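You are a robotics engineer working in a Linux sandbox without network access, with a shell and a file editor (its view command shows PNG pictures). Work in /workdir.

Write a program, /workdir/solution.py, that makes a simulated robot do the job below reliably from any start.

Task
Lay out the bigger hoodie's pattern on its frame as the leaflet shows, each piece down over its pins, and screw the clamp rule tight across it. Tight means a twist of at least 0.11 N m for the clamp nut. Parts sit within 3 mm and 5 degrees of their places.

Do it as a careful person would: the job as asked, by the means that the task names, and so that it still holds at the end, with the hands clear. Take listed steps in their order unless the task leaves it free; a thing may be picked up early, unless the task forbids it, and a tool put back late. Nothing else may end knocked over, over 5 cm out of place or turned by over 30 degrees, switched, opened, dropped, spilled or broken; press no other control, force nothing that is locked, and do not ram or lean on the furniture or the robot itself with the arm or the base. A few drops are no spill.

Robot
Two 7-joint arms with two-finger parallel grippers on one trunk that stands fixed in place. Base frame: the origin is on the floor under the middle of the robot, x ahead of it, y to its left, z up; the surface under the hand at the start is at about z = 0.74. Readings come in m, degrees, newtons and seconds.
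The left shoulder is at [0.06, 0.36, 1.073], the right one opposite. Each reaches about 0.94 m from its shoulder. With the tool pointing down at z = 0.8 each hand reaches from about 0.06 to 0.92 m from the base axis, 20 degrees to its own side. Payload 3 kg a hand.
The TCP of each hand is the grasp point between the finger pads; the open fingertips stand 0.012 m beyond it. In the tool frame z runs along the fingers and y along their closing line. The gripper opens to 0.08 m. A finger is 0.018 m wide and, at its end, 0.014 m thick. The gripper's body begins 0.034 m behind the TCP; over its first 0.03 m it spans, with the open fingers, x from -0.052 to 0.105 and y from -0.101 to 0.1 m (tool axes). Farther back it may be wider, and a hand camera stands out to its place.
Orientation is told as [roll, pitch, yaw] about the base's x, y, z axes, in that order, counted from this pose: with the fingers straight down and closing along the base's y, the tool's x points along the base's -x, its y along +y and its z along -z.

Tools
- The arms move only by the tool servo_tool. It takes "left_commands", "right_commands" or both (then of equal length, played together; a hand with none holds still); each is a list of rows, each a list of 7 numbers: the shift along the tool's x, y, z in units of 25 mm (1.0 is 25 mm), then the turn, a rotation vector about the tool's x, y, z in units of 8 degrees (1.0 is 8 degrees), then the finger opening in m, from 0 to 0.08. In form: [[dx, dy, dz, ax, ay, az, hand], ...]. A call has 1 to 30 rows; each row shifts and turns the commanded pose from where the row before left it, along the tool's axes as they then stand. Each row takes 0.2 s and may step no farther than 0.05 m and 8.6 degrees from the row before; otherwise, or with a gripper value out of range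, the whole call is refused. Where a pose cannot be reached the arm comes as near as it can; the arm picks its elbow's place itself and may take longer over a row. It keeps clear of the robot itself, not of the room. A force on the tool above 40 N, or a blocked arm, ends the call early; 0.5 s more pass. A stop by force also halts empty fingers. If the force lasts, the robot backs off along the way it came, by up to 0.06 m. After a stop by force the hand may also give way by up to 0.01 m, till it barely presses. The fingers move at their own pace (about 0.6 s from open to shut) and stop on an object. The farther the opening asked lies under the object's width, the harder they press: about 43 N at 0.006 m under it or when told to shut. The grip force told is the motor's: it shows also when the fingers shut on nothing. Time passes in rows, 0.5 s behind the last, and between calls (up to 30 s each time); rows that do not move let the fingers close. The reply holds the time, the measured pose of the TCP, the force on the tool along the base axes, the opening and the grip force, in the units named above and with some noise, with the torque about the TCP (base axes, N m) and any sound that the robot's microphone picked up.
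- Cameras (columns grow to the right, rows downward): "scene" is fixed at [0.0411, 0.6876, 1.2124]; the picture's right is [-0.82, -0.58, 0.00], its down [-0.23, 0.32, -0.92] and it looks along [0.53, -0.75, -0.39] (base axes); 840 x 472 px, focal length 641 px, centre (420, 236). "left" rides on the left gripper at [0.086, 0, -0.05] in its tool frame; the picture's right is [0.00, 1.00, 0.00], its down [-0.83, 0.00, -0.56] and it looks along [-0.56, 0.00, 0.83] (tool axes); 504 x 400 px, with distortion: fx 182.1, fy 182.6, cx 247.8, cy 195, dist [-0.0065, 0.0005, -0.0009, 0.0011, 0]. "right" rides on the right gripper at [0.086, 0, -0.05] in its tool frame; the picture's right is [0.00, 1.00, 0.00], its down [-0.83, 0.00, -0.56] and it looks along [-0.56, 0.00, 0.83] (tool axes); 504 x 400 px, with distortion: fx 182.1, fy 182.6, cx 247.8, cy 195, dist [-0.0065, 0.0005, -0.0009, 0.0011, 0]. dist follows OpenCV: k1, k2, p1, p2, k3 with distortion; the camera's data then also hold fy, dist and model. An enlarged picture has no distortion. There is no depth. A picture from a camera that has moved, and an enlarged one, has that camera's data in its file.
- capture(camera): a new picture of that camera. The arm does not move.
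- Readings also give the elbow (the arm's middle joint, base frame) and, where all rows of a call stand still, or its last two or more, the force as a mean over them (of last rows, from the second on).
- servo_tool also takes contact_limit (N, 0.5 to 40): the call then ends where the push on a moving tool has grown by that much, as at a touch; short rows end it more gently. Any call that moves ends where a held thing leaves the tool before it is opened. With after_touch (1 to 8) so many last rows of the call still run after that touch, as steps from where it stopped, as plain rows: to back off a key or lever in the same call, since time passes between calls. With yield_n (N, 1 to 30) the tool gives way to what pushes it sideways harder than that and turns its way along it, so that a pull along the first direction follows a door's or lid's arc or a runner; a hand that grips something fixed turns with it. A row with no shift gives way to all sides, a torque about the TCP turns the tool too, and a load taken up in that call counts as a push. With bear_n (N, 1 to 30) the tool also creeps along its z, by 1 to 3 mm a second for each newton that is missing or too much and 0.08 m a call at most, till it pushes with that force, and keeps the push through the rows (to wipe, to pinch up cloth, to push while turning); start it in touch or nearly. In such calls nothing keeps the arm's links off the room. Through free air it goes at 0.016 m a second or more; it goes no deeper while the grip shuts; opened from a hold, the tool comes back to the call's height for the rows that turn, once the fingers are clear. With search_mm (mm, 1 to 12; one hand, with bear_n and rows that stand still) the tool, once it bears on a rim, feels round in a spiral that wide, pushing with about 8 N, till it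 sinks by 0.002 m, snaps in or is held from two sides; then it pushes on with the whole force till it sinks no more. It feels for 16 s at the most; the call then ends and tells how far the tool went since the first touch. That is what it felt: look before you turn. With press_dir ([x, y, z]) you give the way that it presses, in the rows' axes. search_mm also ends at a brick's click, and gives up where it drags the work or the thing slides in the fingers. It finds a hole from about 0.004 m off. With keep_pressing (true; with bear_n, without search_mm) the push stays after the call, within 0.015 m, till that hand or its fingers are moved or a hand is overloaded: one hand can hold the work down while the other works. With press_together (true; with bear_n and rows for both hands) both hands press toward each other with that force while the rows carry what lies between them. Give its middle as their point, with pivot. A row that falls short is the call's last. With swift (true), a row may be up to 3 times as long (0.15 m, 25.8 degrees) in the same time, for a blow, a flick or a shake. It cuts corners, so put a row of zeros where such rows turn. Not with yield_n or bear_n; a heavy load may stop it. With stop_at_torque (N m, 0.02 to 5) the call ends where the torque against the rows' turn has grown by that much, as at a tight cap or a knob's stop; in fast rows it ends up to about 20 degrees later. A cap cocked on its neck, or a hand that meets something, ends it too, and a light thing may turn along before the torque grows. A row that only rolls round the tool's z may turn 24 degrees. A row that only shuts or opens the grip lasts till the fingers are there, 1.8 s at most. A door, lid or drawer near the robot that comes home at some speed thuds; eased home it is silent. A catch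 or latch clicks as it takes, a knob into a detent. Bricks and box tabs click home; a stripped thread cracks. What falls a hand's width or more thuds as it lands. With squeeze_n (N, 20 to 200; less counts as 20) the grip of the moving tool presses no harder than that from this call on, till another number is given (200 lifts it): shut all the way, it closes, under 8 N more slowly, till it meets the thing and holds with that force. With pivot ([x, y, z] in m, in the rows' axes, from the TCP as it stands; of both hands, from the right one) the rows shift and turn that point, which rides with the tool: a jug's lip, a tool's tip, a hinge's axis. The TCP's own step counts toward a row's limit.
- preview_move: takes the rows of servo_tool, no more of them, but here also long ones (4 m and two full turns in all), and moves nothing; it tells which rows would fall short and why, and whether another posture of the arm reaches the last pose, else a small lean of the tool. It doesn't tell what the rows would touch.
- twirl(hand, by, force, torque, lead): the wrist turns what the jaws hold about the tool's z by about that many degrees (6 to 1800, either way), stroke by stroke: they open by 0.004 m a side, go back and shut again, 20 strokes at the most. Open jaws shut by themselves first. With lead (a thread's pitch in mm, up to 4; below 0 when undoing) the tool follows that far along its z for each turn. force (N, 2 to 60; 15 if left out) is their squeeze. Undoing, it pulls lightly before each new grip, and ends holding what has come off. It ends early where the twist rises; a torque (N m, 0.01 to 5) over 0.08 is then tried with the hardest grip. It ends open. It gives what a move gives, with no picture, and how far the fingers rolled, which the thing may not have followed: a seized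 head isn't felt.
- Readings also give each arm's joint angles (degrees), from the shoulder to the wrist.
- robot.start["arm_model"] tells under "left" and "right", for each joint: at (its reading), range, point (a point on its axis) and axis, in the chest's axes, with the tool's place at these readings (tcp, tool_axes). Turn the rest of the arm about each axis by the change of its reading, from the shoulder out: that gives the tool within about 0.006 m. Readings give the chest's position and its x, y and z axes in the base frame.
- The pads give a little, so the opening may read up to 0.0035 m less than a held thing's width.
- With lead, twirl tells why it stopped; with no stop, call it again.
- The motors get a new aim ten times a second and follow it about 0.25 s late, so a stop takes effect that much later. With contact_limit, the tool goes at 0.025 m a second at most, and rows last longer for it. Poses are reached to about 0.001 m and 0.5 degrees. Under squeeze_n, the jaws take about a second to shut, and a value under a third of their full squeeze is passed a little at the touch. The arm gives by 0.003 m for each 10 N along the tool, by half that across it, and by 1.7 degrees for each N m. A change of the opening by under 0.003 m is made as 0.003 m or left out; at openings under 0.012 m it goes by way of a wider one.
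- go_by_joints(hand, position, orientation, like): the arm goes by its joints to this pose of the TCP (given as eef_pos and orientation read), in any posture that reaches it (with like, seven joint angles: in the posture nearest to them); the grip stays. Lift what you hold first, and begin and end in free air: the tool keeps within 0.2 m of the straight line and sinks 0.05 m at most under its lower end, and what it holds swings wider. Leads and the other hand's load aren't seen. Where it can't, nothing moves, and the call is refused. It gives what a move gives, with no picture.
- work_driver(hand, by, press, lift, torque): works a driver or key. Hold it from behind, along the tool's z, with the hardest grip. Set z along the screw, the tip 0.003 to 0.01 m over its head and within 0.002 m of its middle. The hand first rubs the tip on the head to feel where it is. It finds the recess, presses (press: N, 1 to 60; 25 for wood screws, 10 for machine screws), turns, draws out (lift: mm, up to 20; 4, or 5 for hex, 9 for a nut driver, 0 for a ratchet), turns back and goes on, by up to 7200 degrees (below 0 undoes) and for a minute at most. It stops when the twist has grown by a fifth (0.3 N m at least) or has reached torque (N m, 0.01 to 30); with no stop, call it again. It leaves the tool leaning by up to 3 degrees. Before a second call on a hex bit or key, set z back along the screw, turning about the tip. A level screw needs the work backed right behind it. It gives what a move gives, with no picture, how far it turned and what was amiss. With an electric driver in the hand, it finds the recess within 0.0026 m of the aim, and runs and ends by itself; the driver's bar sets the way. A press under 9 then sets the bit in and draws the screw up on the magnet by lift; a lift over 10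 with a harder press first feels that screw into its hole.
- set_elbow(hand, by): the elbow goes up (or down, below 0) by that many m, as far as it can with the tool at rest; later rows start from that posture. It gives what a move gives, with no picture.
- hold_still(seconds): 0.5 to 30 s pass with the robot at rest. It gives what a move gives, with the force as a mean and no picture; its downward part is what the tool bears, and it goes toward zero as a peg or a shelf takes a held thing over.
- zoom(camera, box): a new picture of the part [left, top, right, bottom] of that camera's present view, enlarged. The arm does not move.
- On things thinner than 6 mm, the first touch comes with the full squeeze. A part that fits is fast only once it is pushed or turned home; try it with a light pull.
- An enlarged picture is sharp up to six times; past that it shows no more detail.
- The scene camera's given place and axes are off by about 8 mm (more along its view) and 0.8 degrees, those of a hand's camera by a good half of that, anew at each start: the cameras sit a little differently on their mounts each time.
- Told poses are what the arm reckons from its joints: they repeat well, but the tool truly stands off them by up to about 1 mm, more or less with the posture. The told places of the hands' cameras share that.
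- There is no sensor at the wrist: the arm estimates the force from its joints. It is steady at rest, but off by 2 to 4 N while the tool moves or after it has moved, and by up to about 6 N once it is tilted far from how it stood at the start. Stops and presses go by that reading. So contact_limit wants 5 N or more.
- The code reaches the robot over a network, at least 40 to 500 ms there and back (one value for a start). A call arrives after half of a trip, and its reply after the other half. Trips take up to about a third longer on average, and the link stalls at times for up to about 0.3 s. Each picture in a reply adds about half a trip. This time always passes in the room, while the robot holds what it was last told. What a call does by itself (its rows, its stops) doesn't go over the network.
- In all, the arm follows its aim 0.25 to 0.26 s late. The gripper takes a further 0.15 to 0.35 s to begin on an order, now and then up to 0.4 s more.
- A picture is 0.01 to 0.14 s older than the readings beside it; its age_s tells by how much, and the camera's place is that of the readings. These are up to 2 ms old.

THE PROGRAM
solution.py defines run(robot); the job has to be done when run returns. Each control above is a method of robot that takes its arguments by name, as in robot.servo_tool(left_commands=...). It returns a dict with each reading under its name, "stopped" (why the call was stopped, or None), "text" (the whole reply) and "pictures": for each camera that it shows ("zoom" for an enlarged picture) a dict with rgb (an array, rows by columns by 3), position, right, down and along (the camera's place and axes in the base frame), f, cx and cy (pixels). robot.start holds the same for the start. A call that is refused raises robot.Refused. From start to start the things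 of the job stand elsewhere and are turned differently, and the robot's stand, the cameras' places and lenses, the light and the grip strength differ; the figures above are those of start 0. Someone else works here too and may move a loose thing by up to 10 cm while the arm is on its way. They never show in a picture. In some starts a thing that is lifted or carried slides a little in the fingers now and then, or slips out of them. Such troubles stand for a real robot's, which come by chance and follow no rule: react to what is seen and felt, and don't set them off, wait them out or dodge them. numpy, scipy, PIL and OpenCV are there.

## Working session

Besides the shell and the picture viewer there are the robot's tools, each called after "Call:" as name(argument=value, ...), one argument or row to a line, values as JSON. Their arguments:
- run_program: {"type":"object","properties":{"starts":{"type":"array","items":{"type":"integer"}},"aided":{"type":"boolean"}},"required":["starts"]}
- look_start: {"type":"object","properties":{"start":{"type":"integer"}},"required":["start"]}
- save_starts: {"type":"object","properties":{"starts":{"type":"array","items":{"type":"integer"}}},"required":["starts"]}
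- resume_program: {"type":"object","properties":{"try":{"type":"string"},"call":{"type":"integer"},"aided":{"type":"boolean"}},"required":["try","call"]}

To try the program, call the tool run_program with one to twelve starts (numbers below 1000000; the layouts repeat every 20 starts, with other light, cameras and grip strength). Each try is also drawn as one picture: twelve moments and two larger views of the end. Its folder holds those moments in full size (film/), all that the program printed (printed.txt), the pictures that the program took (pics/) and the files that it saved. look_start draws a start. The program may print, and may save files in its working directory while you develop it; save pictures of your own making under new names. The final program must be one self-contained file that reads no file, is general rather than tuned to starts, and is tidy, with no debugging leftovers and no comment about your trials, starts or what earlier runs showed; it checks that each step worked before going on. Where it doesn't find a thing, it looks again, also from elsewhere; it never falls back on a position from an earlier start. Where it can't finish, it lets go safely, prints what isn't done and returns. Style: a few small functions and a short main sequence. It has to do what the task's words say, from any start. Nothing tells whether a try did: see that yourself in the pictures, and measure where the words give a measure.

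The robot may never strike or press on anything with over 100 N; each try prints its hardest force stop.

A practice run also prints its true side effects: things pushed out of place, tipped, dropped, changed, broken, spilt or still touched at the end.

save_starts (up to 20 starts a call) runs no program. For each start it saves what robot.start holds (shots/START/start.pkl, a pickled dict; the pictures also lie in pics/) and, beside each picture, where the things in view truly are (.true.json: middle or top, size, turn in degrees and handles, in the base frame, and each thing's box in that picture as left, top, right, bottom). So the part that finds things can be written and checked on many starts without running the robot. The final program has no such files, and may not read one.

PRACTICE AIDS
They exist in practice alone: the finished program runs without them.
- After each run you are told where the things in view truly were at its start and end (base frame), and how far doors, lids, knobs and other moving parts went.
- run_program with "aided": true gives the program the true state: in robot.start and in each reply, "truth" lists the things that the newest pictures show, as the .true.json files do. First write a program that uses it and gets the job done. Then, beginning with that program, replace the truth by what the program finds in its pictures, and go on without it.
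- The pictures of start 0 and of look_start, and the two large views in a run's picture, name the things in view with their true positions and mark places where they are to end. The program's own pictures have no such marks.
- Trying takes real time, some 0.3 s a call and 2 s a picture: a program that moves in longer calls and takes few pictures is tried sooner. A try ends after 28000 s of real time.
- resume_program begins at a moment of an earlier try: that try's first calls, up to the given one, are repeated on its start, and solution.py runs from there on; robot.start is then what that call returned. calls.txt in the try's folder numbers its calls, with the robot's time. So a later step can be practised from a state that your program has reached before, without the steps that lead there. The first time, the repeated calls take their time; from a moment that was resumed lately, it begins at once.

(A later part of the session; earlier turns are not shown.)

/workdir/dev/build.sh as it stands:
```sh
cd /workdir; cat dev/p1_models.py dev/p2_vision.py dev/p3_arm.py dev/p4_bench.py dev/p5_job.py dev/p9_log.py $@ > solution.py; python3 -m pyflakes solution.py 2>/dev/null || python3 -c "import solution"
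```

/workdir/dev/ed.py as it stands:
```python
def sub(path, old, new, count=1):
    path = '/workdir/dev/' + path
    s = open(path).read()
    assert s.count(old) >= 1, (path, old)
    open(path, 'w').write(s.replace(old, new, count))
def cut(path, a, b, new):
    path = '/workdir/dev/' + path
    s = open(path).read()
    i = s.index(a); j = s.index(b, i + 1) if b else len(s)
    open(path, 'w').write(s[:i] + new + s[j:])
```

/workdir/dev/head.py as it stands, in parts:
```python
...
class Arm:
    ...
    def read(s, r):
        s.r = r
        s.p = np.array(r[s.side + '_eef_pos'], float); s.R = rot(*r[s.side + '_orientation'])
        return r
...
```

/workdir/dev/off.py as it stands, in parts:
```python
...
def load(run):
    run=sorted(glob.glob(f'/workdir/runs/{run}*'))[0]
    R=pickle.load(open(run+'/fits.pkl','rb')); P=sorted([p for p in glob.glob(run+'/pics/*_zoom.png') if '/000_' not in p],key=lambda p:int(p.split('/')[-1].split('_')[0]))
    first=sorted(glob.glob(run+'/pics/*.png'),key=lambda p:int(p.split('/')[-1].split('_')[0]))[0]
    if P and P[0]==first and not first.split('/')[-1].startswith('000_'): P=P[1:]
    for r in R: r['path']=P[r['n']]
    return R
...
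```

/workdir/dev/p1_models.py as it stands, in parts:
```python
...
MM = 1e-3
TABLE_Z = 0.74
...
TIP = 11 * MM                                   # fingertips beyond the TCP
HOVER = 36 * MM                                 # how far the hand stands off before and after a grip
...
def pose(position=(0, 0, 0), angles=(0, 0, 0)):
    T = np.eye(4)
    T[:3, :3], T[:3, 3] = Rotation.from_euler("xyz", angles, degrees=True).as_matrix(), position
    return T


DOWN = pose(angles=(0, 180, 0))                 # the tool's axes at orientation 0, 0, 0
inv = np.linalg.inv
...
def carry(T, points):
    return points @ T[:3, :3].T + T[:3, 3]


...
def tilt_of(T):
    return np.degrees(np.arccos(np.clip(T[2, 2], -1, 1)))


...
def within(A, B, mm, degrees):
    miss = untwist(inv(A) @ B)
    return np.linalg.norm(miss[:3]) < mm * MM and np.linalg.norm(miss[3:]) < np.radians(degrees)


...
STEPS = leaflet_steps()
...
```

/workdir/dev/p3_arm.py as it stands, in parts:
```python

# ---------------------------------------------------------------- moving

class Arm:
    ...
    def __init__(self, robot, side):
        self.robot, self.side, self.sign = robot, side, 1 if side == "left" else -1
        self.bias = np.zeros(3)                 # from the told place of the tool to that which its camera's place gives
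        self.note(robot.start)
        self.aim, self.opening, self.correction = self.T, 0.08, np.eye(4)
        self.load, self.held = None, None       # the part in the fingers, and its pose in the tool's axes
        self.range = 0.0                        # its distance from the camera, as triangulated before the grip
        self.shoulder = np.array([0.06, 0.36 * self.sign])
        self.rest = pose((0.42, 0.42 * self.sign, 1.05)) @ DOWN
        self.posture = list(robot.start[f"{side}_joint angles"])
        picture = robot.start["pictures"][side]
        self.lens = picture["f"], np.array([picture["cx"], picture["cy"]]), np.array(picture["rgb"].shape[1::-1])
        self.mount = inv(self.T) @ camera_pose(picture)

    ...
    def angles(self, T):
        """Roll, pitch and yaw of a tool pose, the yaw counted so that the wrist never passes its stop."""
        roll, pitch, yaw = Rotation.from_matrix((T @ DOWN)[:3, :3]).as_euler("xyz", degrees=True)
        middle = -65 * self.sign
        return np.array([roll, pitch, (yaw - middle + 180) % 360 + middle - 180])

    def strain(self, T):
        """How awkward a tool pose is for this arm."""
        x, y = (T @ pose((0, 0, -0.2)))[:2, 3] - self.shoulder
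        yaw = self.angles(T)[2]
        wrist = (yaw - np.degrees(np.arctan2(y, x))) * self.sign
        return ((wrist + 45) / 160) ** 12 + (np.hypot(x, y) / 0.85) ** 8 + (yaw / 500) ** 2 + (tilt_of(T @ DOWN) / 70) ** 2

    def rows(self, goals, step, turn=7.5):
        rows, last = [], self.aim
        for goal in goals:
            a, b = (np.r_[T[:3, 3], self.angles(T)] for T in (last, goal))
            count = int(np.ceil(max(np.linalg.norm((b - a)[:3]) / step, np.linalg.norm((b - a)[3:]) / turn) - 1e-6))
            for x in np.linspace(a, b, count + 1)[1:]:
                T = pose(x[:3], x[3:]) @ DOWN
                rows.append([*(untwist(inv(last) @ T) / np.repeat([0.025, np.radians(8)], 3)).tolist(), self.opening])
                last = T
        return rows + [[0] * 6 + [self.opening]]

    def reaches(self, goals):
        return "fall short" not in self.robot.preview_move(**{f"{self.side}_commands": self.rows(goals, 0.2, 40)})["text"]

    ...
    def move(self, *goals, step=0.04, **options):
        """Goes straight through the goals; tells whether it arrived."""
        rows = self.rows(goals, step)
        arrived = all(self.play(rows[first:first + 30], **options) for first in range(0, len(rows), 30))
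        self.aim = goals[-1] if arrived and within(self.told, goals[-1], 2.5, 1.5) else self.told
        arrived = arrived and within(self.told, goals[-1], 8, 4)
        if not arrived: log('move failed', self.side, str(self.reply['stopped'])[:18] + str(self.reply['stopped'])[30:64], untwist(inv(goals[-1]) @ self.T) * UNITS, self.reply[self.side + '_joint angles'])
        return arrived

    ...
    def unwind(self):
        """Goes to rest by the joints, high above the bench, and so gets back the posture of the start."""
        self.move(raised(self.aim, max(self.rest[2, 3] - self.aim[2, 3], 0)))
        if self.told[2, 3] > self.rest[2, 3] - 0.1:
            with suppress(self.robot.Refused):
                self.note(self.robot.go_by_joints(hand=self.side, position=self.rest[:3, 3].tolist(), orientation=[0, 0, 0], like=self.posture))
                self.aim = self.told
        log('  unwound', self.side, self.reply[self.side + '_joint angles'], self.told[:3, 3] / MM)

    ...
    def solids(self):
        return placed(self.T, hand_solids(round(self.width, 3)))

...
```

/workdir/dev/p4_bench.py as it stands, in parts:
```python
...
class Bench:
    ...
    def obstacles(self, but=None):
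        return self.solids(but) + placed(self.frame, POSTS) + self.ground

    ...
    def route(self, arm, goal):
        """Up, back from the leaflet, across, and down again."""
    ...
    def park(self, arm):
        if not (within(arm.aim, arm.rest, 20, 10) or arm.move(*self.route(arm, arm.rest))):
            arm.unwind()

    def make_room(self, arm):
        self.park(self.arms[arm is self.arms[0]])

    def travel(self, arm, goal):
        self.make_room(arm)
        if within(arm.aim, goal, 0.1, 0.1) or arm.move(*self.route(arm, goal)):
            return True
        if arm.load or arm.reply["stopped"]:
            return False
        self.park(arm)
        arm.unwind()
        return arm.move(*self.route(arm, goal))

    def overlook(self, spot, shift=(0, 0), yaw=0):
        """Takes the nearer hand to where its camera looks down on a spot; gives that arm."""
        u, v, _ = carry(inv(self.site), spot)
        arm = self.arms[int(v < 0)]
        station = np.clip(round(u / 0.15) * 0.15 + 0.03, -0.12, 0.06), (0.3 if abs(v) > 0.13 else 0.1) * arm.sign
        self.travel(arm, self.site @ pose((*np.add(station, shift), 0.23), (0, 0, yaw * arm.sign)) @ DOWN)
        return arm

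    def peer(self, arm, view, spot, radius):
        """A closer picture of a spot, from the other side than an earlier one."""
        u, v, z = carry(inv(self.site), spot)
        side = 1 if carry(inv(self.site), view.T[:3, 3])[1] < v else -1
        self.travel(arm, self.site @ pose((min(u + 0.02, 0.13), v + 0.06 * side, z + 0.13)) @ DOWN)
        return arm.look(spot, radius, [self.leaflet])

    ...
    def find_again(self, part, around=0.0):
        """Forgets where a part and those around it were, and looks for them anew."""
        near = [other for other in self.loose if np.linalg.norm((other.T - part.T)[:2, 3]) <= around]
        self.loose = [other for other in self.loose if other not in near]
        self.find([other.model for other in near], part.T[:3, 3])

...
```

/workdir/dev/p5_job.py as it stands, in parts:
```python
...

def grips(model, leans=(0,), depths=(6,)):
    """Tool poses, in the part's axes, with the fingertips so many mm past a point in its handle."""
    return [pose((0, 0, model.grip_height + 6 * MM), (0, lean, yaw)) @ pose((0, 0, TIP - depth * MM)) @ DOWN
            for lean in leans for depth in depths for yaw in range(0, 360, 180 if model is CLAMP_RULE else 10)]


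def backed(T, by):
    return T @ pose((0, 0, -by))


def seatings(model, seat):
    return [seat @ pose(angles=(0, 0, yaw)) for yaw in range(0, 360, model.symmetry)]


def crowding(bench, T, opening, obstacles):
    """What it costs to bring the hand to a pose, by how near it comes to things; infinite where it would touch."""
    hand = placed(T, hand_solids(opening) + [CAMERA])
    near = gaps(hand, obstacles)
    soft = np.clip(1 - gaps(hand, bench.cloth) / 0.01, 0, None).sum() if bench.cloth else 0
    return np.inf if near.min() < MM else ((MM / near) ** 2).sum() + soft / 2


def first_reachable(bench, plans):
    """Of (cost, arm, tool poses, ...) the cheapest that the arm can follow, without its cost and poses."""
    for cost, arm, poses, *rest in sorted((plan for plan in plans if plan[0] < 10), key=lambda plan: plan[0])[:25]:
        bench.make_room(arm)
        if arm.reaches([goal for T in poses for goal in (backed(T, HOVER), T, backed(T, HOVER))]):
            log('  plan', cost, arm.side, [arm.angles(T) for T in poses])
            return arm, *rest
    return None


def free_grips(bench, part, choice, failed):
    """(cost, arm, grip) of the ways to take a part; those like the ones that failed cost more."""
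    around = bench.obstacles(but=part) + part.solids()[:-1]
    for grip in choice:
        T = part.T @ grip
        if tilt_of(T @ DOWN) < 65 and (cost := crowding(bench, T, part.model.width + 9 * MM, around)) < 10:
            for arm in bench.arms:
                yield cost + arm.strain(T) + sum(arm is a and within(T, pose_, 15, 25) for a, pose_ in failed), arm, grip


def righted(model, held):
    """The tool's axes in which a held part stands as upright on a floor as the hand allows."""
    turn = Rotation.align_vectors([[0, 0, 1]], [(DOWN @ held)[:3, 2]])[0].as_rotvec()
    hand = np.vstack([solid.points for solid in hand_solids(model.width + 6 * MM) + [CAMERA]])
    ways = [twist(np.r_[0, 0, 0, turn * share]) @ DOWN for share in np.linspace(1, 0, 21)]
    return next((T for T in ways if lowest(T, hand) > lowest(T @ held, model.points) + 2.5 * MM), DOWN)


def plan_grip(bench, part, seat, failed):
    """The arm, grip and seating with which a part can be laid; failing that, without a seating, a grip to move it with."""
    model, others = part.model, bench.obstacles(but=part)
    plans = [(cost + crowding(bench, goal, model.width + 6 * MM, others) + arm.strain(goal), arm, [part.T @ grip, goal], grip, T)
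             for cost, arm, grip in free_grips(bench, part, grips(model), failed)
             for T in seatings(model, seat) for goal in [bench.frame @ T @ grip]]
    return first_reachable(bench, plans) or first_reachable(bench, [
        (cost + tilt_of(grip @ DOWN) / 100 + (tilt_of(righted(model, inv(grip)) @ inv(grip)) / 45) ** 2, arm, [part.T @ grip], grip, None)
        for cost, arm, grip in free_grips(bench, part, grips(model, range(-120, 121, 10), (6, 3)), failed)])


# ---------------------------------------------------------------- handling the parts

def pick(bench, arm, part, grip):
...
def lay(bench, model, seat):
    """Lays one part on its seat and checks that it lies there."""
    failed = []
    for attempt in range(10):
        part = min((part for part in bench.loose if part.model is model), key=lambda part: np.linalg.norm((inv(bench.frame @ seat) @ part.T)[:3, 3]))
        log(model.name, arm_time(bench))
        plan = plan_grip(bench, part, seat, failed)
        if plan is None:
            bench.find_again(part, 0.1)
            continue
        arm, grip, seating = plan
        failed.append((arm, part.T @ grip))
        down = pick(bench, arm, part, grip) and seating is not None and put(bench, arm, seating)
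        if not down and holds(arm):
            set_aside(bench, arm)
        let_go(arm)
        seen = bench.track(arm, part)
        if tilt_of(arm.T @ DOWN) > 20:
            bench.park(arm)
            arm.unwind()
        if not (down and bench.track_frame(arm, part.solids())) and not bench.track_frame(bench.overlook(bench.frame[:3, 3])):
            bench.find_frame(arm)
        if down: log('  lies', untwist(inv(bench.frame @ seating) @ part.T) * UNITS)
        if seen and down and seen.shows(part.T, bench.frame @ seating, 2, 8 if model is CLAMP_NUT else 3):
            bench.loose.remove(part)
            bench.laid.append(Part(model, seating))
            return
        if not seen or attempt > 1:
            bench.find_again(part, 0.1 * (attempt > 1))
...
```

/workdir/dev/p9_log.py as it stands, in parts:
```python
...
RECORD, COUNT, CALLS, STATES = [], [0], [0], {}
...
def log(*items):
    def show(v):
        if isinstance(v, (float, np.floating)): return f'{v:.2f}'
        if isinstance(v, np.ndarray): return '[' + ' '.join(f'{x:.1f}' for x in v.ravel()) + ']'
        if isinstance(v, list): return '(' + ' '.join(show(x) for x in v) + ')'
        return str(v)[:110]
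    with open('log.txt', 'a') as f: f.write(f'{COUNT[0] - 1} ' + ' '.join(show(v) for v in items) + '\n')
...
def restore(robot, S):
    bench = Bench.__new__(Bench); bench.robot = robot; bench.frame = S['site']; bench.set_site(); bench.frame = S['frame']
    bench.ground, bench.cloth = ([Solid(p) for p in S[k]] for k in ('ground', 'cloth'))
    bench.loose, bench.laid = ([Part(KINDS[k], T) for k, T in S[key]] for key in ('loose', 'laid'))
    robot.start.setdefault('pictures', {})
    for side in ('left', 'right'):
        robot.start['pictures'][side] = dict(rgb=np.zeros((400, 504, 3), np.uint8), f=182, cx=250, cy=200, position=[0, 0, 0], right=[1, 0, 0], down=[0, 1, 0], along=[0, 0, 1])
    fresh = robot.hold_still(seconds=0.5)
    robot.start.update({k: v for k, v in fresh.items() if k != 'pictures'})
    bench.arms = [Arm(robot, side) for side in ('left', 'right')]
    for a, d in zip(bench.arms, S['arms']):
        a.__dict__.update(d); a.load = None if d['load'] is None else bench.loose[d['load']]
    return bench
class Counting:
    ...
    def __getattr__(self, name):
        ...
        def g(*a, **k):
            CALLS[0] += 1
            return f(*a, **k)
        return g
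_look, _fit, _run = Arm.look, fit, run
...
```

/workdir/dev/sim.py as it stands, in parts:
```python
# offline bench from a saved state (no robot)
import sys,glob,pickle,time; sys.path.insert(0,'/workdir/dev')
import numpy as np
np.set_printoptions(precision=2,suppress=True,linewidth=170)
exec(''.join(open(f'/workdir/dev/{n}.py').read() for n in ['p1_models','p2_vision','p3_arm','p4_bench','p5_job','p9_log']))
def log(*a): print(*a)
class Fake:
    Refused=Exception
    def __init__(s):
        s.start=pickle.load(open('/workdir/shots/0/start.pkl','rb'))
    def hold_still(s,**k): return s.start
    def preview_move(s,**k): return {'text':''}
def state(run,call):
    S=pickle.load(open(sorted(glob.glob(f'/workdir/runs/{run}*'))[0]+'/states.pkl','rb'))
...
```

```bash
cd /workdir; cat > dev/t21.py <<'E'
exec(open('/workdir/dev/sim.py').read())
b=state('024_start5',631)
print(b.site[:3,3], [ (p.model.name,p.T[:3,3],p.T[:3,2]) for p in b.loose])
model,seat=STEPS[17]
part=min((p for p in b.loose if p.model is model), key=lambda p: np.linalg.norm((inv(b.frame@seat)@p.T)[:3,3]))
others=b.obstacles(but=part)
plans=[(cost+crowding(b,goal,model.width+6*MM,others)+arm.strain(goal),arm.side,arm.angles(part.T@grip),arm.angles(goal)) for cost,arm,grip in free_grips(b,part,grips(model),[]) for T in seatings(model,seat) for goal in [b.frame@T@grip]]
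plans.sort(key=lambda p:p[0]); print(len(plans))
for p in plans[:30:3]: print(p)
print([ (i,p) for i,p in enumerate(plans) if p[1]=='right'][:3])
E
python3 dev/t21.py; sed -n 625,700p runs/024_start5/calls.txt | awk '{print $4}' | uniq -c | head
```

```text
[ 0.47 -0.04  0.76] [('clamp nut', array([0.27, 0.27, 0.74]), array([-0.37, -0.  ,  0.93])), ('clamp nut', array([ 0.31, -0.43,  0.74]), array([-0.,  0.,  1.]))]
0
[]
      2 zoom
      3 servo_tool
      2 zoom
      1 servo_tool
     25 preview_move
      1 servo_tool
      1 zoom
      3 servo_tool
      1 go_by_joints
      1 servo_tool
```

```bash
cd /workdir; sed -n '132,146p;305,330p;398,412p' runs/024_start7/log.txt | cut -c1-150; python3 - <<'E'
import pickle
s=pickle.load(open('/workdir/shots/0/start.pkl','rb'))
import numpy as np
np.set_printoptions(precision=3,suppress=True)
m=s['arm_model']['left']
print(type(m), m if not isinstance(m,dict) else list(m.keys()))
print(s['arm_model'].keys())
E
```

```text
109   held 0.93 [-0.3 0.8 -0.1 -0.8 0.4 0.1] [0.2 0.4 23.1] 0.33
110   frame 1.00 0.87 [-0.4 1.6 0.7 -0.0 0.0 0.1]
110   miss [0.6 1.8 1.4]
111   held 0.83 [-0.0 -0.3 -0.3 -0.4 0.0 -0.4] [0.3 0.4 23.0] 0.19
112   frame 1.00 0.83 [-0.1 -0.1 0.0 -0.0 -0.0 -0.0]
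112   miss [0.3 0.8 0.7]
113   held 0.83 [0.0 0.4 -0.2 0.1 -0.1 -0.0] [0.3 0.4 23.0] 0.21
114   frame 1.00 0.84 [0.1 0.2 -0.2 -0.0 0.0 0.0]
114   miss [0.3 0.4 0.5]
114 move failed right stopped in row 7 ( the force on the tool changed by  [-0.4 -0.2 -6.7 0.1 0.1 0.1] (6.60 56.00 34.30 85.50 -36.80 48.70 2.60)
114   felt None 422.20 [0.4 -1.0 8.1 0.3 -0.5 0.6]
114   down [0.8 -0.3 -0.5 0.4 -0.6 -0.7] (-1.90 2.60 6.40)
115   track 0.94 [-0.7 -0.5 0.4 -0.4 0.7 0.7]
116   frame 1.00 0.86 [-0.3 -0.7 0.0 0.0 -0.0 -0.1]
116   lies [0.4 0.0 -0.2 -0.0 0.1 0.1]
195 sleeve 768.90
195   plan 0.28 left ([-0.0 0.2 16.0] [0.0 -0.1 20.0])
196   track 0.98 [0.1 -0.8 0.9 0.1 0.1 0.0]
197   track 0.88 [-0.0 -0.1 -0.2 -0.0 -0.1 0.0]
197   both  0.95 [0.1 0.0 -0.2 0.0 -0.1 -0.0]
197   width 11.80 33.90
197 move failed left stopped in row 5 (the held thing left the tool; the  [-41.1 79.1 -2.9 -0.6 0.1 1.9] (-36.30 34.00 50.90 130.00 -46.90 36.90 68.00
198   track 0.29 [3.0 -12.0 3.6 3.8 0.7 -0.4]
199   frame 1.00 0.76 [0.2 -0.0 0.6 -0.1 -0.1 -0.0]
201   seen sleeve 0.95 0.85 0.94 [-19.1 249.7 -15.3] 0.65 -1.65 0.27
201 sleeve 803.70
201   plan 0.28 left ([0.4 -0.5 9.2] [-0.1 -0.2 20.0])
202   track 0.97 [-0.7 -0.8 1.3 -0.7 0.6 0.0]
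203   track 0.89 [0.1 -0.0 -0.3 0.1 -0.2 -0.0]
203   both  0.96 [0.1 0.1 -0.2 0.1 -0.1 -0.0]
203   width 11.80 33.80
204   held 0.85 [0.5 -0.8 -0.2 0.8 -0.2 0.5] [-0.8 -0.5 23.0] 0.47
205   frame 1.00 0.79 [0.3 -1.1 -1.5 0.1 0.1 -0.2]
205   miss [0.3 0.7 1.7]
206   held 0.80 [-0.1 -0.0 0.0 -0.3 0.2 0.1] [-0.4 -0.5 22.6] -0.06
207   frame 1.00 0.72 [0.4 -0.1 -0.1 0.0 0.1 0.0]
207   miss [0.3 1.0 0.4]
208   held 0.82 [-0.2 -0.4 0.5 -0.7 -0.0 -0.1] [-0.2 -0.6 22.3] -0.40
209   frame 1.00 0.72 [0.0 -0.0 0.3 -0.0 -0.1 0.0]
209   miss [0.3 0.3 0.6]
209   down [0.1 -0.2 0.6 -0.5 0.4 -0.0] (-1.90 -1.40 3.50)
241   track 0.96 [-0.5 -0.2 0.2 -0.2 0.0 -0.8]
241   both  0.93 [0.1 -0.2 -0.2 -0.2 -0.3 -0.1]
241   width 22.80 33.80
242   held 0.95 [-0.1 0.8 0.5 0.5 -0.0 -0.5] [0.3 0.5 15.4] -0.62
243   frame 1.00 0.79 [0.5 0.1 0.0 0.1 0.3 -0.0]
243   miss [0.5 1.2 1.4]
244   held 0.94 [-0.2 -0.2 -0.1 -0.0 -0.0 -0.4] [0.2 0.4 15.5] -0.49
245   frame 1.00 0.76 [0.3 0.0 -0.3 -0.1 0.0 -0.1]
245   miss [0.2 0.5 0.6]
245 move failed right stopped in row 8 ( the force on the tool changed by  [1.1 -0.1 -0.9 -0.1 -0.1 0.1] (-95.40 -55.70 119.10 118.60 67.00 51.70 2.80
245   down [-0.2 -0.2 -0.9 0.3 0.1 -0.4] (-0.30 -0.30 -0.20)
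246   track 0.96 [-0.6 0.3 0.5 -0.2 0.7 -1.8]
247   frame 1.00 0.82 [-0.5 -0.1 0.3 0.1 -0.0 0.0]
247   lies [-0.3 0.2 -0.4 -0.0 0.8 -0.5]
247 CHECKPOINT laid call 759
<class 'dict'> ['at', 'range', 'point', 'axis', 'slides', 'tcp', 'tool_axes']
dict_keys(['left', 'right'])
```

```bash
cd /workdir; cat runs/024_start7/printed.txt; sed -n '412,460p' runs/024_start7/log.txt | grep -v frame | cut -c1-190; tail -3 runs/024_start7/calls.txt; grep -n "felt" runs/02[2-4]*/log.txt | cut -c1-150
```

```text
Done: the pattern is laid out and the clamp rule is screwed tight.
247 CHECKPOINT laid call 759
249   nut 0.98 [-0.3 -0.3 -0.3] gap 6.07 [-0.4 -0.0 -0.2 0.5 0.1 0.7]
249   twirl 3.00 1060.00 7 None -160.90 [0.6 -0.0 3.1 -0.3 -0.4 -0.4] 1091.80
251   nut 0.98 [-0.1 -0.2 0.3] gap 3.44 [-0.2 -0.1 0.3 0.5 0.3 -5.4]
251   twirl 2.64 950.00 7 None -48.80 [0.8 0.2 2.4 -0.2 -0.0 2.0] 1165.60
253   nut 0.99 [-0.2 -0.2 -0.1] gap 0.68 [-0.3 0.1 0.1 0.5 0.1 2.9]
255   nut 0.97 [0.0 0.0 -0.0] gap 6.40 [0.1 -0.3 0.2 -0.7 -0.1 -1.5]
255   twirl 3.00 1080.00 7 None -167.00 [0.0 1.6 2.3 0.6 -0.2 13.4] 1246.60
257   nut 0.98 [-0.1 -0.0 -0.2] gap 3.23 [-0.1 -0.3 0.1 -0.7 -0.2 -1.3]
257   twirl 3.00 1080.00 7 None -174.00 [-0.4 -0.5 3.7 0.5 0.6 6.2] 1325.40
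259   nut 0.97 [-0.2 -0.0 0.0] gap 0.23 [-0.2 -0.3 0.3 -0.7 -0.2 -1.3]
259   twirl 1.23 88.00 3 the twist at the wrist rose to the torque asked for -41.30 [-0.1 0.5 0.7 -0.2 -0.1 2.4] 1355.40
261   nut 0.97 [-0.2 -0.0 0.1] gap 0.06 [-0.1 -0.2 0.3 -0.5 -0.2 1.8]
261 CHECKPOINT second tight call 817
263   nut 0.99 [-0.2 -0.2 -0.2] gap 0.52 [-0.3 0.1 0.0 0.5 0.1 3.2]
263   twirl 1.52 45.00 2 the twist at the wrist rose to the torque asked for 9.80 [0.1 -0.2 -0.2 0.1 -0.4 -0.6] 1394.00
265   nut 0.98 [-0.2 -0.3 0.1] gap 0.46 [-0.4 0.0 0.2 0.6 0.1 -0.1]
267   nut 0.98 [-0.0 -0.0 -0.1] gap -0.00 [-0.0 -0.3 0.2 -0.5 -0.2 1.8]
267   twirl 1.00 2.00 2 the twist at the wrist rose to the torque asked for -10.00 [-0.2 0.4 -0.3 -0.1 -0.1 0.8] 1423.70
269   nut 0.97 [-0.1 -0.0 0.1] gap 0.07 [-0.1 -0.3 0.3 -0.6 -0.2 2.1]
269 CHECKPOINT tight call 844
843 1430.0 s zoom
844 1430.6 s zoom
845 1434.3 s servo_tool
runs/023_start19/log.txt:16:5   felt stopped in row 5 (left hand): it sank and bears again, or is held from two sides; the commanded pose is now th 23
runs/023_start19/log.txt:36:13   felt stopped in row 5 (right hand): it sank and bears again, or is held from two sides; the commanded pose is now t 2
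runs/023_start19/log.txt:65:27   felt stopped in row 5 (right hand): it sank and bears again, or is held from two sides; the commanded pose is now t 3
runs/023_start19/log.txt:85:35   felt stopped in row 5 (right hand): it sank and bears again, or is held from two sides; the commanded pose is now t 3
runs/023_start19/log.txt:105:43   felt stopped in row 5 (left hand): it sank and bears again, or is held from two sides; the commanded pose is now th 
runs/024_start10/log.txt:49:68   felt stopped in row 5 (right hand): it sank and bears again, or is held from two sides; the commanded pose is now t 2
runs/024_start10/log.txt:68:76   felt stopped in row 5 (right hand): it sank and bears again, or is held from two sides; the commanded pose is now t 2
runs/024_start10/log.txt:202:144   felt stopped in row 5 (left hand): it sank and bears again, or is held from two sides; the commanded pose is now th
runs/024_start2/log.txt:69:78   felt stopped in row 5 (right hand): it sank and bears again, or is held from two sides; the commanded pose is now t 31
runs/024_start2/log.txt:242:162   felt stopped in row 5 (left hand): it sank and bears again, or is held from two sides; the commanded pose is now th 
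runs/024_start3/log.txt:252:166   felt stopped in row 5 (right hand): it sank and bears again, or is held from two sides; the commanded pose is now t 
runs/024_start4/log.txt:153:130   felt stopped in row 5 (left hand): it sank and bears again, or is held from two sides; the commanded pose is now th 
runs/024_start5/log.txt:106:94   felt stopped in row 5 (right hand): it sank and bears again, or is held from two sides; the commanded pose is now t 3
runs/024_start6/log.txt:175:130   felt stopped in row 5 (left hand): it sank and bears again, or is held from two sides; the commanded pose is now th 
runs/024_start6/log.txt:194:138   felt stopped in row 5 (left hand): it sank and bears again, or is held from two sides; the commanded pose is now th 
runs/024_start6/log.txt:300:187   felt stopped in row 5 (left hand): it sank and bears again, or is held from two sides; the commanded pose is now th 
runs/024_start6/log.txt:410:239   felt stopped in row 5 (right hand): it sank and bears again, or is held from two sides; the commanded pose is now t 
runs/024_start7/log.txt:142:114   felt None 422.20 [0.4 -1.0 8.1 0.3 -0.5 0.6]
runs/024_start9/log.txt:186:141   felt stopped in row 5 (left hand): it sank and bears again, or is held from two sides; the commanded pose is now th 
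```

View /workdir/runs/024_start7/film.png

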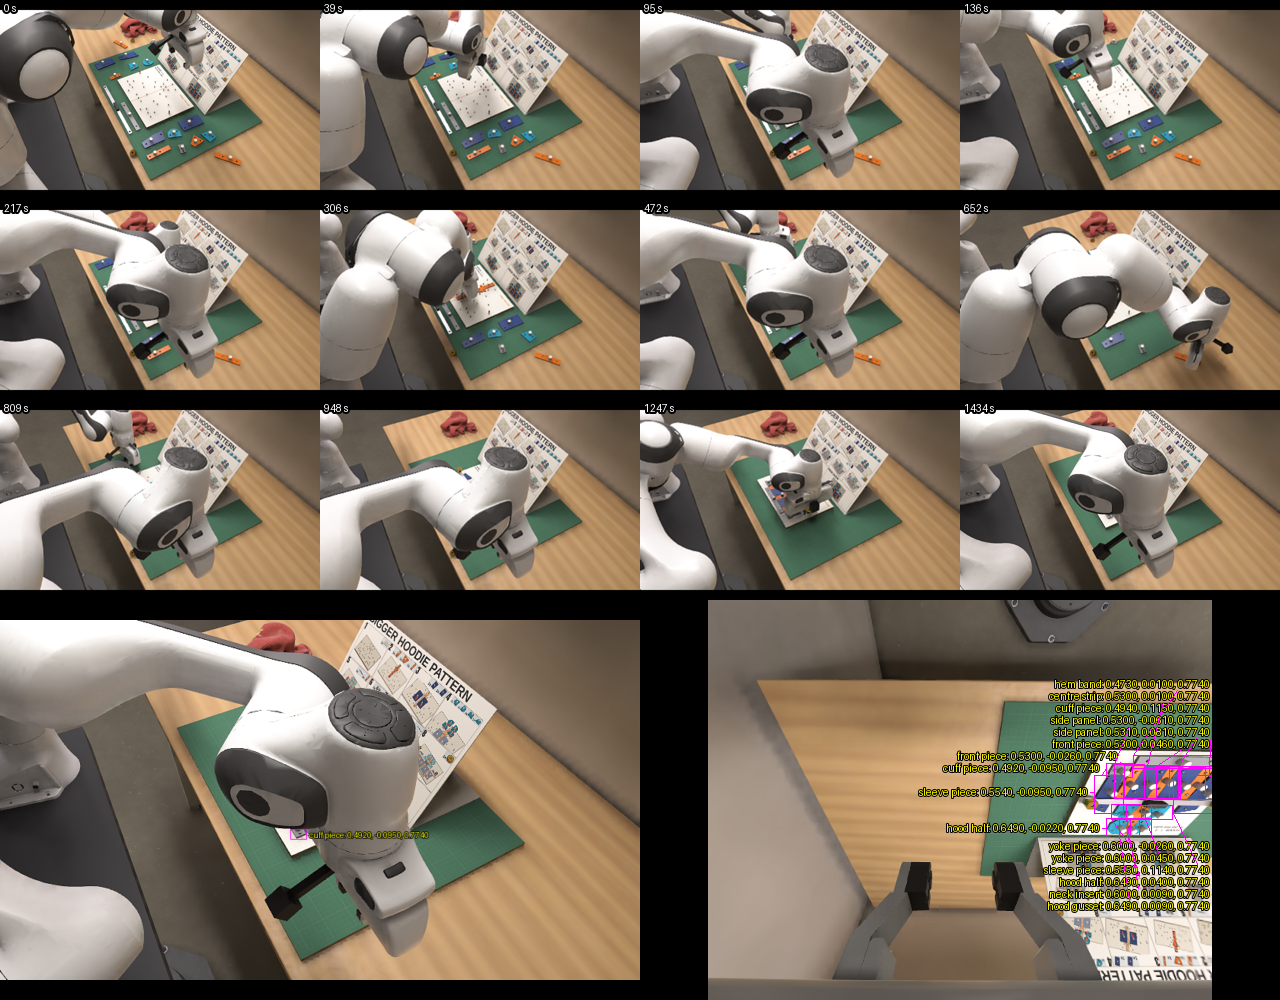

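```bash
cd /workdir; python3 - <<'E'
import pickle, numpy as np
np.set_printoptions(precision=3,suppress=True,linewidth=150)
m=pickle.load(open('/workdir/shots/0/start.pkl','rb'))['arm_model']['left']
for k in ('at','range','point','axis','tcp'): print(k, np.array(m[k]).tolist())
E
grep -n "cuff" runs/024_start9/log.txt | cut -c1-120; awk '/ cuff [0-9.]*$/{c++} c>=1 && c<=9' runs/024_start9/log.txt | grep "plan\|width\|failed\|CHECK" | cut -c1-130 | head -24
```

```text
at [7.23, -14.23, 5.66, 138.02, 1.63, 56.34, 11.75]
range [[-164.0, 164.0], [-99.0, 99.0], [-164.0, 164.0], [6.0, 174.0], [-164.0, 164.0], [-33.0, 179.0], [-209.0, 119.0]]
point [[0.06, 0.36, 0.0], [0.06, 0.36, 0.0], [-0.0171, 0.3698, 0.3063], [0.0609, 0.3517, 0.3265], [0.4175, 0.2748, 0.1811], [0.4175, 0.2748, 0.1811], [0.5033, 0.257, 0.0738]]
axis [[0.0, 0.0, -1.0], [0.1258, 0.9921, 0.0], [0.2439, -0.0309, -0.9693], [0.22, 0.9752, 0.0242], [-0.813, 0.1696, 0.557], [0.2045, 0.9789, 0.0006], [0.0031, -0.0012, 1.0]]
tcp [0.503, 0.2571, -0.0262]
25:53   seen cuff 0.92 0.89 0.89 [-36.2 -300.0 -14.3] 0.23 -0.33 0.55
32:63   seen cuff 0.60 0.41 0.37 [80.1 121.4 19.2] 59.78 9.06 0.07
34:67   seen cuff 0.91 0.85 0.81 [152.7 369.3 -11.3] 106.45 -1.09 0.17
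269:181 cuff 654.70
271:184   seen cuff 0.89 0.79 0.84 [152.5 369.2 -11.0] 106.17 -0.64 0.17
272:184 cuff 666.10
274:187   seen cuff 0.88 0.77 0.83 [152.4 369.2 -11.0] 106.23 -0.70 0.18
275:187 cuff 674.50
277:190   seen cuff 0.87 0.79 0.85 [152.7 368.8 -10.9] 106.13 -0.55 0.17
278:190 cuff 682.80
318:197   seen cuff 0.88 0.81 0.78 [-160.9 318.0 -2.1] 105.40 -0.27 0.29
319:197 cuff 735.40
333:200   seen cuff 0.92 0.91 0.89 [-160.9 318.3 -2.2] 105.38 -0.27 0.15
334:200 cuff 753.20
345:206   seen cuff 0.94 0.96 0.94 [-150.2 323.8 -14.2] 0.09 -0.24 0.54
346:206 cuff 800.90
366:216 cuff 835.60
190   plan 5.24 left ([-0.2 16.1 78.3])
192   width 11.50 44.10
192   plan 0.24 left ([0.1 -31.5 -0.0])
192 move failed left stopped in row 7 (the force on the tool changed by a [-0.8 -1.6 -1.6 -0.2 -0.2 -0.0] (-71.30 51.60 63.20 152.
193 move failed left None [-11.8 -74.8 127.2 0.3 -17.8 0.0] (-93.30 -25.00 79.50 147.80 -119.60 -32.70 117.80)
193 move failed left None [38.0 0.7 118.0 -0.1 -0.0 0.0] (-92.60 -25.50 78.60 147.60 -119.80 -33.40 118.20)
193 move failed left None [37.7 0.6 115.7 0.2 0.0 0.5] (-91.80 -24.50 77.90 147.30 -121.60 -33.00 119.20)
193 move failed left None [-11.0 -72.9 120.9 0.3 -17.8 0.5] (-91.70 -24.50 77.60 147.30 -121.70 -33.20 119.10)
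193 move failed left None [36.9 0.7 112.7 -0.2 -0.7 0.1] (-89.80 -24.40 75.60 147.90 -121.40 -32.70 118.50)
194 move failed left None [69.8 87.1 60.5 0.1 -18.5 0.5] (-90.10 -24.60 76.00 147.70 -121.30 -32.80 118.70)
194 move failed left None [-10.8 -72.5 118.1 0.1 -18.5 0.6] (-89.90 -24.50 75.60 147.80 -121.30 -32.80 118.50)
194 move failed left None [36.6 -0.2 109.2 0.0 -0.0 0.0] (-89.40 -25.10 75.00 147.70 -121.50 -33.50 118.80)
194 move failed left None [36.2 1.2 106.4 0.4 -0.4 0.4] (-88.00 -23.80 73.20 147.80 -122.40 -33.00 118.50)
194 move failed left None [70.4 88.4 55.7 0.5 -18.9 1.1] (-88.40 -23.70 73.80 147.60 -122.40 -32.80 118.60)
195 move failed left None [70.0 87.3 55.2 0.5 -18.9 1.1] (-88.30 -23.90 73.90 147.60 -122.30 -32.90 118.80)
195 move failed left None [-11.2 -71.3 112.0 0.5 -18.9 1.0] (-88.30 -23.90 73.60 147.60 -122.40 -33.00 118.70)
195 move failed left None [35.9 0.7 103.9 0.3 -0.5 -0.1] (-87.30 -23.60 72.40 147.90 -122.00 -32.90 118.10)
195 move failed left None [36.0 1.5 101.9 0.0 0.1 -0.0] (-87.00 -24.00 72.00 147.80 -122.10 -33.40 118.20)
195 move failed left None [70.5 89.2 50.4 0.7 -19.3 1.0] (-87.00 -24.00 72.00 147.80 -122.10 -33.40 118.20)
196 move failed left None [53.8 130.2 -56.1 0.7 -19.3 1.0] (-87.60 -23.80 73.30 147.70 -121.70 -32.80 118.50)
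196 move failed left None [-12.0 -74.3 111.6 0.8 -19.4 1.5] (-87.50 -23.40 73.10 147.80 -121.90 -32.70 117.90)
196 move failed left None [37.2 1.7 102.5 0.0 0.0 -0.0] (-87.00 -23.90 72.30 147.80 -122.00 -33.30 118.00)
196 move failed left None [36.0 1.0 100.6 0.3 -0.4 -0.1] (-85.70 -23.30 71.00 147.90 -122.20 -33.00 118.00)
196 move failed left None [53.3 129.1 -58.1 0.7 -19.4 1.4] (-87.10 -23.60 73.00 147.40 -122.40 -32.90 118.90)
```

```bash
cd /workdir; sed -n '278,345p' runs/024_start9/log.txt | grep -v "move failed left None\|junk" | cut -c1-150; grep -n "CHECKPOINT 1[12]" runs/024_start9/log.txt; sed -n '287,291p' runs/024_start9/log.txt | cut -c1-170
```

```text
190 cuff 682.80
190   plan 5.24 left ([-0.2 16.1 78.3])
191   track 0.91 [-0.5 -0.0 0.5 -0.1 -0.0 0.1]
192   track 0.87 [0.2 -0.2 -0.1 0.2 0.5 0.1]
192   both  0.87 [0.3 -0.1 -0.2 0.2 0.3 0.3]
192   width 11.50 44.10
192   plan 0.24 left ([0.1 -31.5 -0.0])
192 move failed left stopped in row 7 (the force on the tool changed by a [-0.8 -1.6 -1.6 -0.2 -0.2 -0.0] (-71.30 51.60 63.20 152.50 -138.20 44.30 106
193   track 0.45 [-4.0 0.6 8.7 5.7 -5.9 4.9]
193   unwound left (-92.60 -25.50 78.60 147.60 -119.80 -33.40 118.20) [431.9 345.7 926.1]
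193   unwound left (-91.80 -24.50 77.90 147.30 -121.60 -33.00 119.20) [431.5 346.1 928.4]
193   unwound left (-89.80 -24.40 75.60 147.90 -121.40 -32.70 118.50) [430.5 347.8 931.5]
194   frame 1.00 0.82 [0.2 -0.0 0.3 -0.1 -0.1 0.1]
194   unwound left (-89.40 -25.10 75.00 147.70 -121.50 -33.50 118.80) [430.9 347.7 934.9]
194   unwound left (-88.00 -23.80 73.20 147.80 -122.40 -33.00 118.50) [430.5 349.1 937.7]
195   unwound left (-87.30 -23.60 72.40 147.90 -122.00 -32.90 118.10) [431.2 348.7 939.7]
195   unwound left (-87.00 -24.00 72.00 147.80 -122.10 -33.40 118.20) [431.2 349.1 941.6]
196   unwound left (-87.00 -23.90 72.30 147.80 -122.00 -33.30 118.00) [431.6 346.4 940.9]
196   unwound left (-85.70 -23.30 71.00 147.90 -122.20 -33.00 118.00) [431.4 346.4 943.1]
197   seen cuff 0.88 0.81 0.78 [-160.9 318.0 -2.1] 105.40 -0.27 0.29
197 cuff 735.40
197   unwound left (-85.90 -23.50 71.30 147.80 -122.10 -33.10 118.20) [432.4 345.1 943.1]
197   unwound left (-85.30 -23.40 70.50 147.60 -122.90 -33.20 118.80) [432.1 346.6 945.4]
197   unwound left (-83.50 -23.40 68.30 148.10 -122.60 -33.10 117.50) [431.4 347.7 948.7]
197   unwound left (-28.50 -32.90 18.30 152.40 11.40 59.70 -18.80) [420.3 419.7 1050.0]
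200   seen cuff 0.92 0.91 0.89 [-160.9 318.3 -2.2] 105.38 -0.27 0.15
200 cuff 753.20
200   plan 2.97 left ([0.3 -15.4 -180.0])
201   track 0.92 [-0.6 0.3 -0.2 0.1 -0.6 0.3]
202   track 0.93 [0.1 -0.3 0.1 -0.1 0.1 -0.0]
202   both  0.89 [0.1 -0.0 0.1 0.2 -0.0 -0.2]
202   width 11.50 43.90
202   plan 0.82 left ([0.3 58.4 90.2])
202 move failed left stopped in row 7 (the force on the tool changed by a [1.0 0.1 -0.7 -0.1 -0.1 0.1] (-22.10 29.70 14.10 138.40 69.80 54.90 17.00)
203   track 0.45 [0.9 0.1 -6.6 0.5 7.9 -0.3]
203   unwound left (-27.70 -32.80 17.30 152.40 10.90 59.70 -18.40) [419.6 420.2 1049.8]
204   frame 1.00 0.82 [0.1 0.2 0.2 0.0 -0.0 -0.0]
206   seen cuff 0.94 0.96 0.94 [-150.2 323.8 -14.2] 0.09 -0.24 0.54
251:173 CHECKPOINT 11 call 497
268:181 CHECKPOINT 12 call 526
193 move failed left None [-11.8 -74.8 127.2 0.3 -17.8 0.0] (-93.30 -25.00 79.50 147.80 -119.60 -32.70 117.80)
193 move failed left None [38.0 0.7 118.0 -0.1 -0.0 0.0] (-92.60 -25.50 78.60 147.60 -119.80 -33.40 118.20)
193   unwound left (-92.60 -25.50 78.60 147.60 -119.80 -33.40 118.20) [431.9 345.7 926.1]
193 move failed left None [37.7 0.6 115.7 0.2 0.0 0.5] (-91.80 -24.50 77.90 147.30 -121.60 -33.00 119.20)
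193   unwound left (-91.80 -24.50 77.90 147.30 -121.60 -33.00 119.20) [431.5 346.1 928.4]
```

```bash
cd /workdir; cat > dev/t22.py <<'E'
exec(open('/workdir/dev/sim.py').read())
b=state('024_start9',526)
part=[p for p in b.loose if p.model.name=='cuff' and tilt_of(p.T)>50][0]; model=part.model
print(part.T[:3,3],part.T[:3,2], b.site[:3,3])
around=b.obstacles(but=part)+part.solids()[:-1]
P=[]
for lean in range(-120,121,10):
  for d in (6,3,1):
    for grip in grips(model,(lean,),(d,)):
        T=part.T@grip
        if tilt_of(T@DOWN)<65 and (c:=crowding(b,T,model.width+9*MM,around))<10:
            r=tilt_of(righted(model,inv(grip))@inv(grip))
            for a in b.arms: P.append((round(c+a.strain(T)+tilt_of(grip@DOWN)/100+(r/45)**2,2),round(c,2),round(a.strain(T),2),round(r),lean,d,a.side,a.angles(T).round()))
P.sort(key=lambda p:p[0]); print(len(P))
for p in P[:14]: print(p)
E
python3 dev/t22.py; sed -n 526,560p runs/024_start9/calls.txt | awk '{print $4}' | uniq -c | head -5
```

```text
[0.77 0.33 0.75] [ 0.19  0.94 -0.28] [ 0.62 -0.04  0.76]
8
(np.float64(3.73), np.float64(0.73), np.float64(0.41), 58, -90, 1, 'left', array([-0., 16., 78.]))
(np.float64(4.44), np.float64(2.65), np.float64(0.4), 32, 90, 1, 'left', array([   0.,  -16., -102.]))
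(np.float64(4.6), np.float64(2.32), np.float64(0.52), 44, -80, 1, 'left', array([-0., 26., 78.]))
(np.float64(6.57), np.float64(4.97), np.float64(0.52), 24, 80, 1, 'left', array([   0.,  -26., -102.]))
(np.float64(9.1), np.float64(0.73), np.float64(5.77), 58, -90, 1, 'right', array([-0., 16., 78.]))
(np.float64(11.32), np.float64(2.32), np.float64(7.24), 44, -80, 1, 'right', array([-0., 26., 78.]))
(np.float64(19.35), np.float64(2.65), np.float64(15.3), 32, 90, 1, 'right', array([   0.,  -16., -102.]))
(np.float64(23.41), np.float64(4.97), np.float64(17.35), 24, 80, 1, 'right', array([   0.,  -26., -102.]))
      1 zoom
      2 servo_tool
      2 zoom
      1 servo_tool
      1 zoom
```

```bash
cd /workdir; python3 -c "
import pickle; s=pickle.load(open('shots/0/start.pkl','rb')); print(list(s.keys()))
import glob
print({(tuple(pickle.load(open(f,'rb'))['chest position']), tuple(pickle.load(open(f,'rb'))['arm_model']['right']['point'][0])) for f in glob.glob('shots/*/start.pkl')})" | cut -c1-900
cd dev; python3 - <<'E'
from ed import *
sub('p3_arm.py','self.shoulder = np.array([0.06, 0.36 * self.sign])','self.shoulder = np.add(robot.start["chest position"], robot.start["arm_model"][side]["point"][0])')
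cut('p3_arm.py','    def strain(self, T):','    def rows(','''    def strain(self, T):
        """How awkward a tool pose is for this arm: rolled far round, stretched, folded up or leaning."""
        x, y, _ = carry(T, np.array([0, 0, -0.2])) - self.shoulder
        a, b, c = carry(inv(T), self.shoulder)
        yaw, fold = self.angles(T)[2], np.hypot(np.hypot(a, b) - 0.088, c + 0.23)
        roll = (yaw - np.degrees(np.arctan2(y, x))) * self.sign
        return ((roll + 45) / 160) ** 12 + (yaw / 500) ** 2 + (np.hypot(x, y) / 0.85) ** 8 + (0.22 / fold) ** 8 + (tilt_of(T @ DOWN) / 70) ** 2

''')
sub('p3_arm.py','if self.told[2, 3] > self.rest[2, 3] - 0.1:','if self.told[2, 3] > TABLE_Z + 0.15:')
sub('p3_arm.py',"str(self.reply['stopped'])[:18] + str(self.reply['stopped'])[30:64], ","bool(self.reply['stopped']), ")
sub('p4_bench.py','''    def make_room(self, arm):''','''    def reset(self, arm):
        self.park(arm)
        arm.unwind()

    def make_room(self, arm):''')
sub('p4_bench.py','''        self.park(arm)
        arm.unwind()
        return arm.move(*self.route(arm, goal))
''','''        self.reset(arm)
        return arm.move(*self.route(arm, goal))

    def station(self, arm, position, yaw=0):
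        """Takes a hand to a place for a picture; near its shoulder it leans, so that the wrist stays farther out."""
        self.travel(arm, min((self.site @ pose(position, (0, lean, yaw)) @ DOWN for lean in (0, 15, 30)), key=arm.strain))
''')
sub('p4_bench.py','''        station = np.clip(round(u / 0.15) * 0.15 + 0.03, -0.12, 0.06), (0.3 if abs(v) > 0.13 else 0.1) * arm.sign
        self.travel(arm, self.site @ pose((*np.add(station, shift), 0.23), (0, 0, yaw * arm.sign)) @ DOWN)
''','''        above = np.clip(round(u / 0.15) * 0.15 + 0.03, -0.12, 0.06), (0.3 if abs(v) > 0.13 else 0.1) * arm.sign
        self.station(arm, (*np.add(above, shift), 0.23), yaw * arm.sign)
''')
sub('p4_bench.py','self.travel(arm, self.site @ pose((min(u + 0.02, 0.13), v + 0.06 * side, z + 0.13)) @ DOWN)','self.station(arm, (min(u + 0.02, 0.13), v + 0.06 * side, z + 0.13))')
cut('p5_job.py','def grips(','def backed','''def grips(model, leans=(0,), depth=6):
    """Tool poses, in the part's axes, with the fingertips so many mm past a point in its handle."""
    return [pose((0, 0, model.grip_height + 6 * MM), (0, lean, yaw)) @ pose((0, 0, TIP - depth * MM)) @ DOWN
            for lean in leans for yaw in range(0, 360, 180 if model is CLAMP_RULE else 10)]


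''')
cut('p5_job.py','def first_reachable(','def free_grips','''def first_reachable(bench, plans):
    """Of (cost, arm, tool poses, ...) the cheapest that the arm can follow, without its cost and poses."""
    plans = sorted((plan for plan in plans if plan[0] < 10), key=lambda plan: plan[0])[:500]
    while plans:
        _, arm, poses, *rest = plans[0]
        bench.make_room(arm)
        if arm.reaches([goal for T in poses for goal in (backed(T, HOVER), T, backed(T, HOVER))]):
            log('  plan', _, arm.side, [arm.angles(T) for T in poses])
            return arm, *rest
        plans = [plan for plan in plans if plan[1] is not arm or not all(within(A, B, 25, 15) for A, B in zip(plan[2], poses))]
    return None


''')
cut('p5_job.py','    return first_reachable(bench, plans) or first_reachable(bench, [','# ------','''    return first_reachable(bench, plans) or first_reachable(bench, [
        (cost + (6 - depth) / 4 + tilt_of(grip @ DOWN) / 100 + (tilt_of(righted(model, inv(grip)) @ inv(grip)) / 45) ** 2,
         arm, [part.T @ grip], grip, None)
        for depth in (6, 4, 2) for cost, arm, grip in free_grips(bench, part, grips(model, range(-120, 121, 10), depth), failed)])


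''')
sub('p5_job.py','for attempt in range(10):','for attempt in range(14):')
sub('p5_job.py','''            bench.find_again(part, 0.1)
            continue
''','''            bench.find_again(part, 0.1)
            for arm in bench.arms:
                bench.reset(arm)
            continue
''')
sub('p5_job.py','''            bench.park(arm)
            arm.unwind()
''','''            bench.reset(arm)
''')
sub('p9_log.py','''            return f(*a, **k)
''','''            r = f(*a, **k)
            s = str(r.get('stopped'))
            if s != 'None' and name != 'twirl' and 'sank' not in s: log('  STOP', CALLS[0], s[15:125], s[125:200], *[np.array(r[q + '_ft_force']) for q in ('left', 'right') if q + '_ft_force' in r])
            return r
''')
sub('p9_log.py',"    robot.start.setdefault('pictures', {})\n","    robot.start.setdefault('pictures', {}); robot.start['arm_model'] = {s: dict(point=[[0.06, y, 0]]) for s, y in (('left', .36), ('right', -.36))}\n")
E
cat > t23.py <<'E'
exec(open('/workdir/dev/sim.py').read())
b=state('024_start5',631); L,R=b.arms
for lean in (0,15,30):
    T=b.site@pose((-0.184,0.37,0.11),(0,lean,0))@DOWN; print(lean, carry(T,np.array([0,0,-.2])), L.strain(T))
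print([round(L.strain(b.site@pose((u,.3,.23),(0,lean,0))@DOWN),2) for u in (-.17,-.12,.03) for lean in (0,15,30)])
t=time.time(); model,seat=STEPS[17]; print(plan_grip(b,b.loose[0],seat,[])[2], time.time()-t)
b=state('024_start9',526); part=[p for p in b.loose if p.model.name=='cuff' and tilt_of(p.T)>50][0]
t=time.time(); print(plan_grip(b,part,STEPS[12][1],[])[1], time.time()-t)
E
python3 t23.py
```

```text
['stopped', 'text', 'time_s', 'left_eef_pos', 'left_orientation', 'left_ft_force', 'left_ft_torque', 'left_gripper_width', 'left_grip_force', 'left_joint angles', 'left_elbow', 'right_eef_pos', 'right_orientation', 'right_ft_force', 'right_ft_torque', 'right_gripper_width', 'right_grip_force', 'right_joint angles', 'right_elbow', 'chest position', 'chest axes', 'pictures', 'arm_model']
{((0.0, 0.0001, 1.0732), (0.06, -0.36, 0.0)), ((-0.0001, -0.0002, 1.073), (0.06, -0.36, 0.0)), ((0.0002, -0.0002, 1.0731), (0.06, -0.36, 0.0)), ((0.0001, 0.0001, 1.073), (0.06, -0.36, 0.0)), ((-0.0002, -0.0001, 1.073), (0.06, -0.36, 0.0)), ((-0.0, 0.0, 1.0731), (0.06, -0.36, 0.0)), ((-0.0001, 0.0001, 1.073), (0.06, -0.36, 0.0)), ((-0.0001, 0.0001, 1.0731), (0.06, -0.36, 0.0)), ((0.0, 0.0, 1.0729), (0.06, -0.36, 0.0)), ((0.0, -0.0002, 1.0732), (0.06, -0.36, 0.0)), ((0.0001, 0.0001, 1.0731), (0.06, -0.36, 0.0)), ((-0.0, 0.0001, 1.0731), (0.06, -0.36, 0.0)), ((0.0001, 0.0001, 1.0729), (0.06, -0.36, 0.0)), ((0.0001, -0.0001, 1.0729), (0.06, -0.36, 0.0)), ((0.0, 0.0002, 1.0728), (0.06, -0.36, 0.0)), ((-0.0, -0.0, 1.073), (0.06, -0.36, 0.0)), ((0.0, 0.0001, 1.073), (0.06, -0.36, 0.0))}
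0 [0.29 0.33 1.07] 30.08283162847549
15 [0.34 0.33 1.07] 1.6392489936758958
30 [0.39 0.33 1.05] 0.37814067850421984
[np.float64(0.73), np.float64(0.18), np.float64(0.22), np.float64(0.22), np.float64(0.09), np.float64(0.2), np.float64(0.02), np.float64(0.06), np.float64(0.22)]
  plan 0.8429274200401584 right [array([ 1.8 , -1.68, -3.99])]
None 1.042978048324585
  plan 5.344783929913289 left [array([-0.03, 16.45, 78.29])]
[[ 0.   -0.   -1.    0.01]
 [-0.   -1.    0.   -0.  ]
 [-1.    0.   -0.    0.02]
 [ 0.    0.    0.    1.  ]] 0.4984109401702881
```

```bash
cd /workdir; sh dev/build.sh
```

```text
(no output)
```

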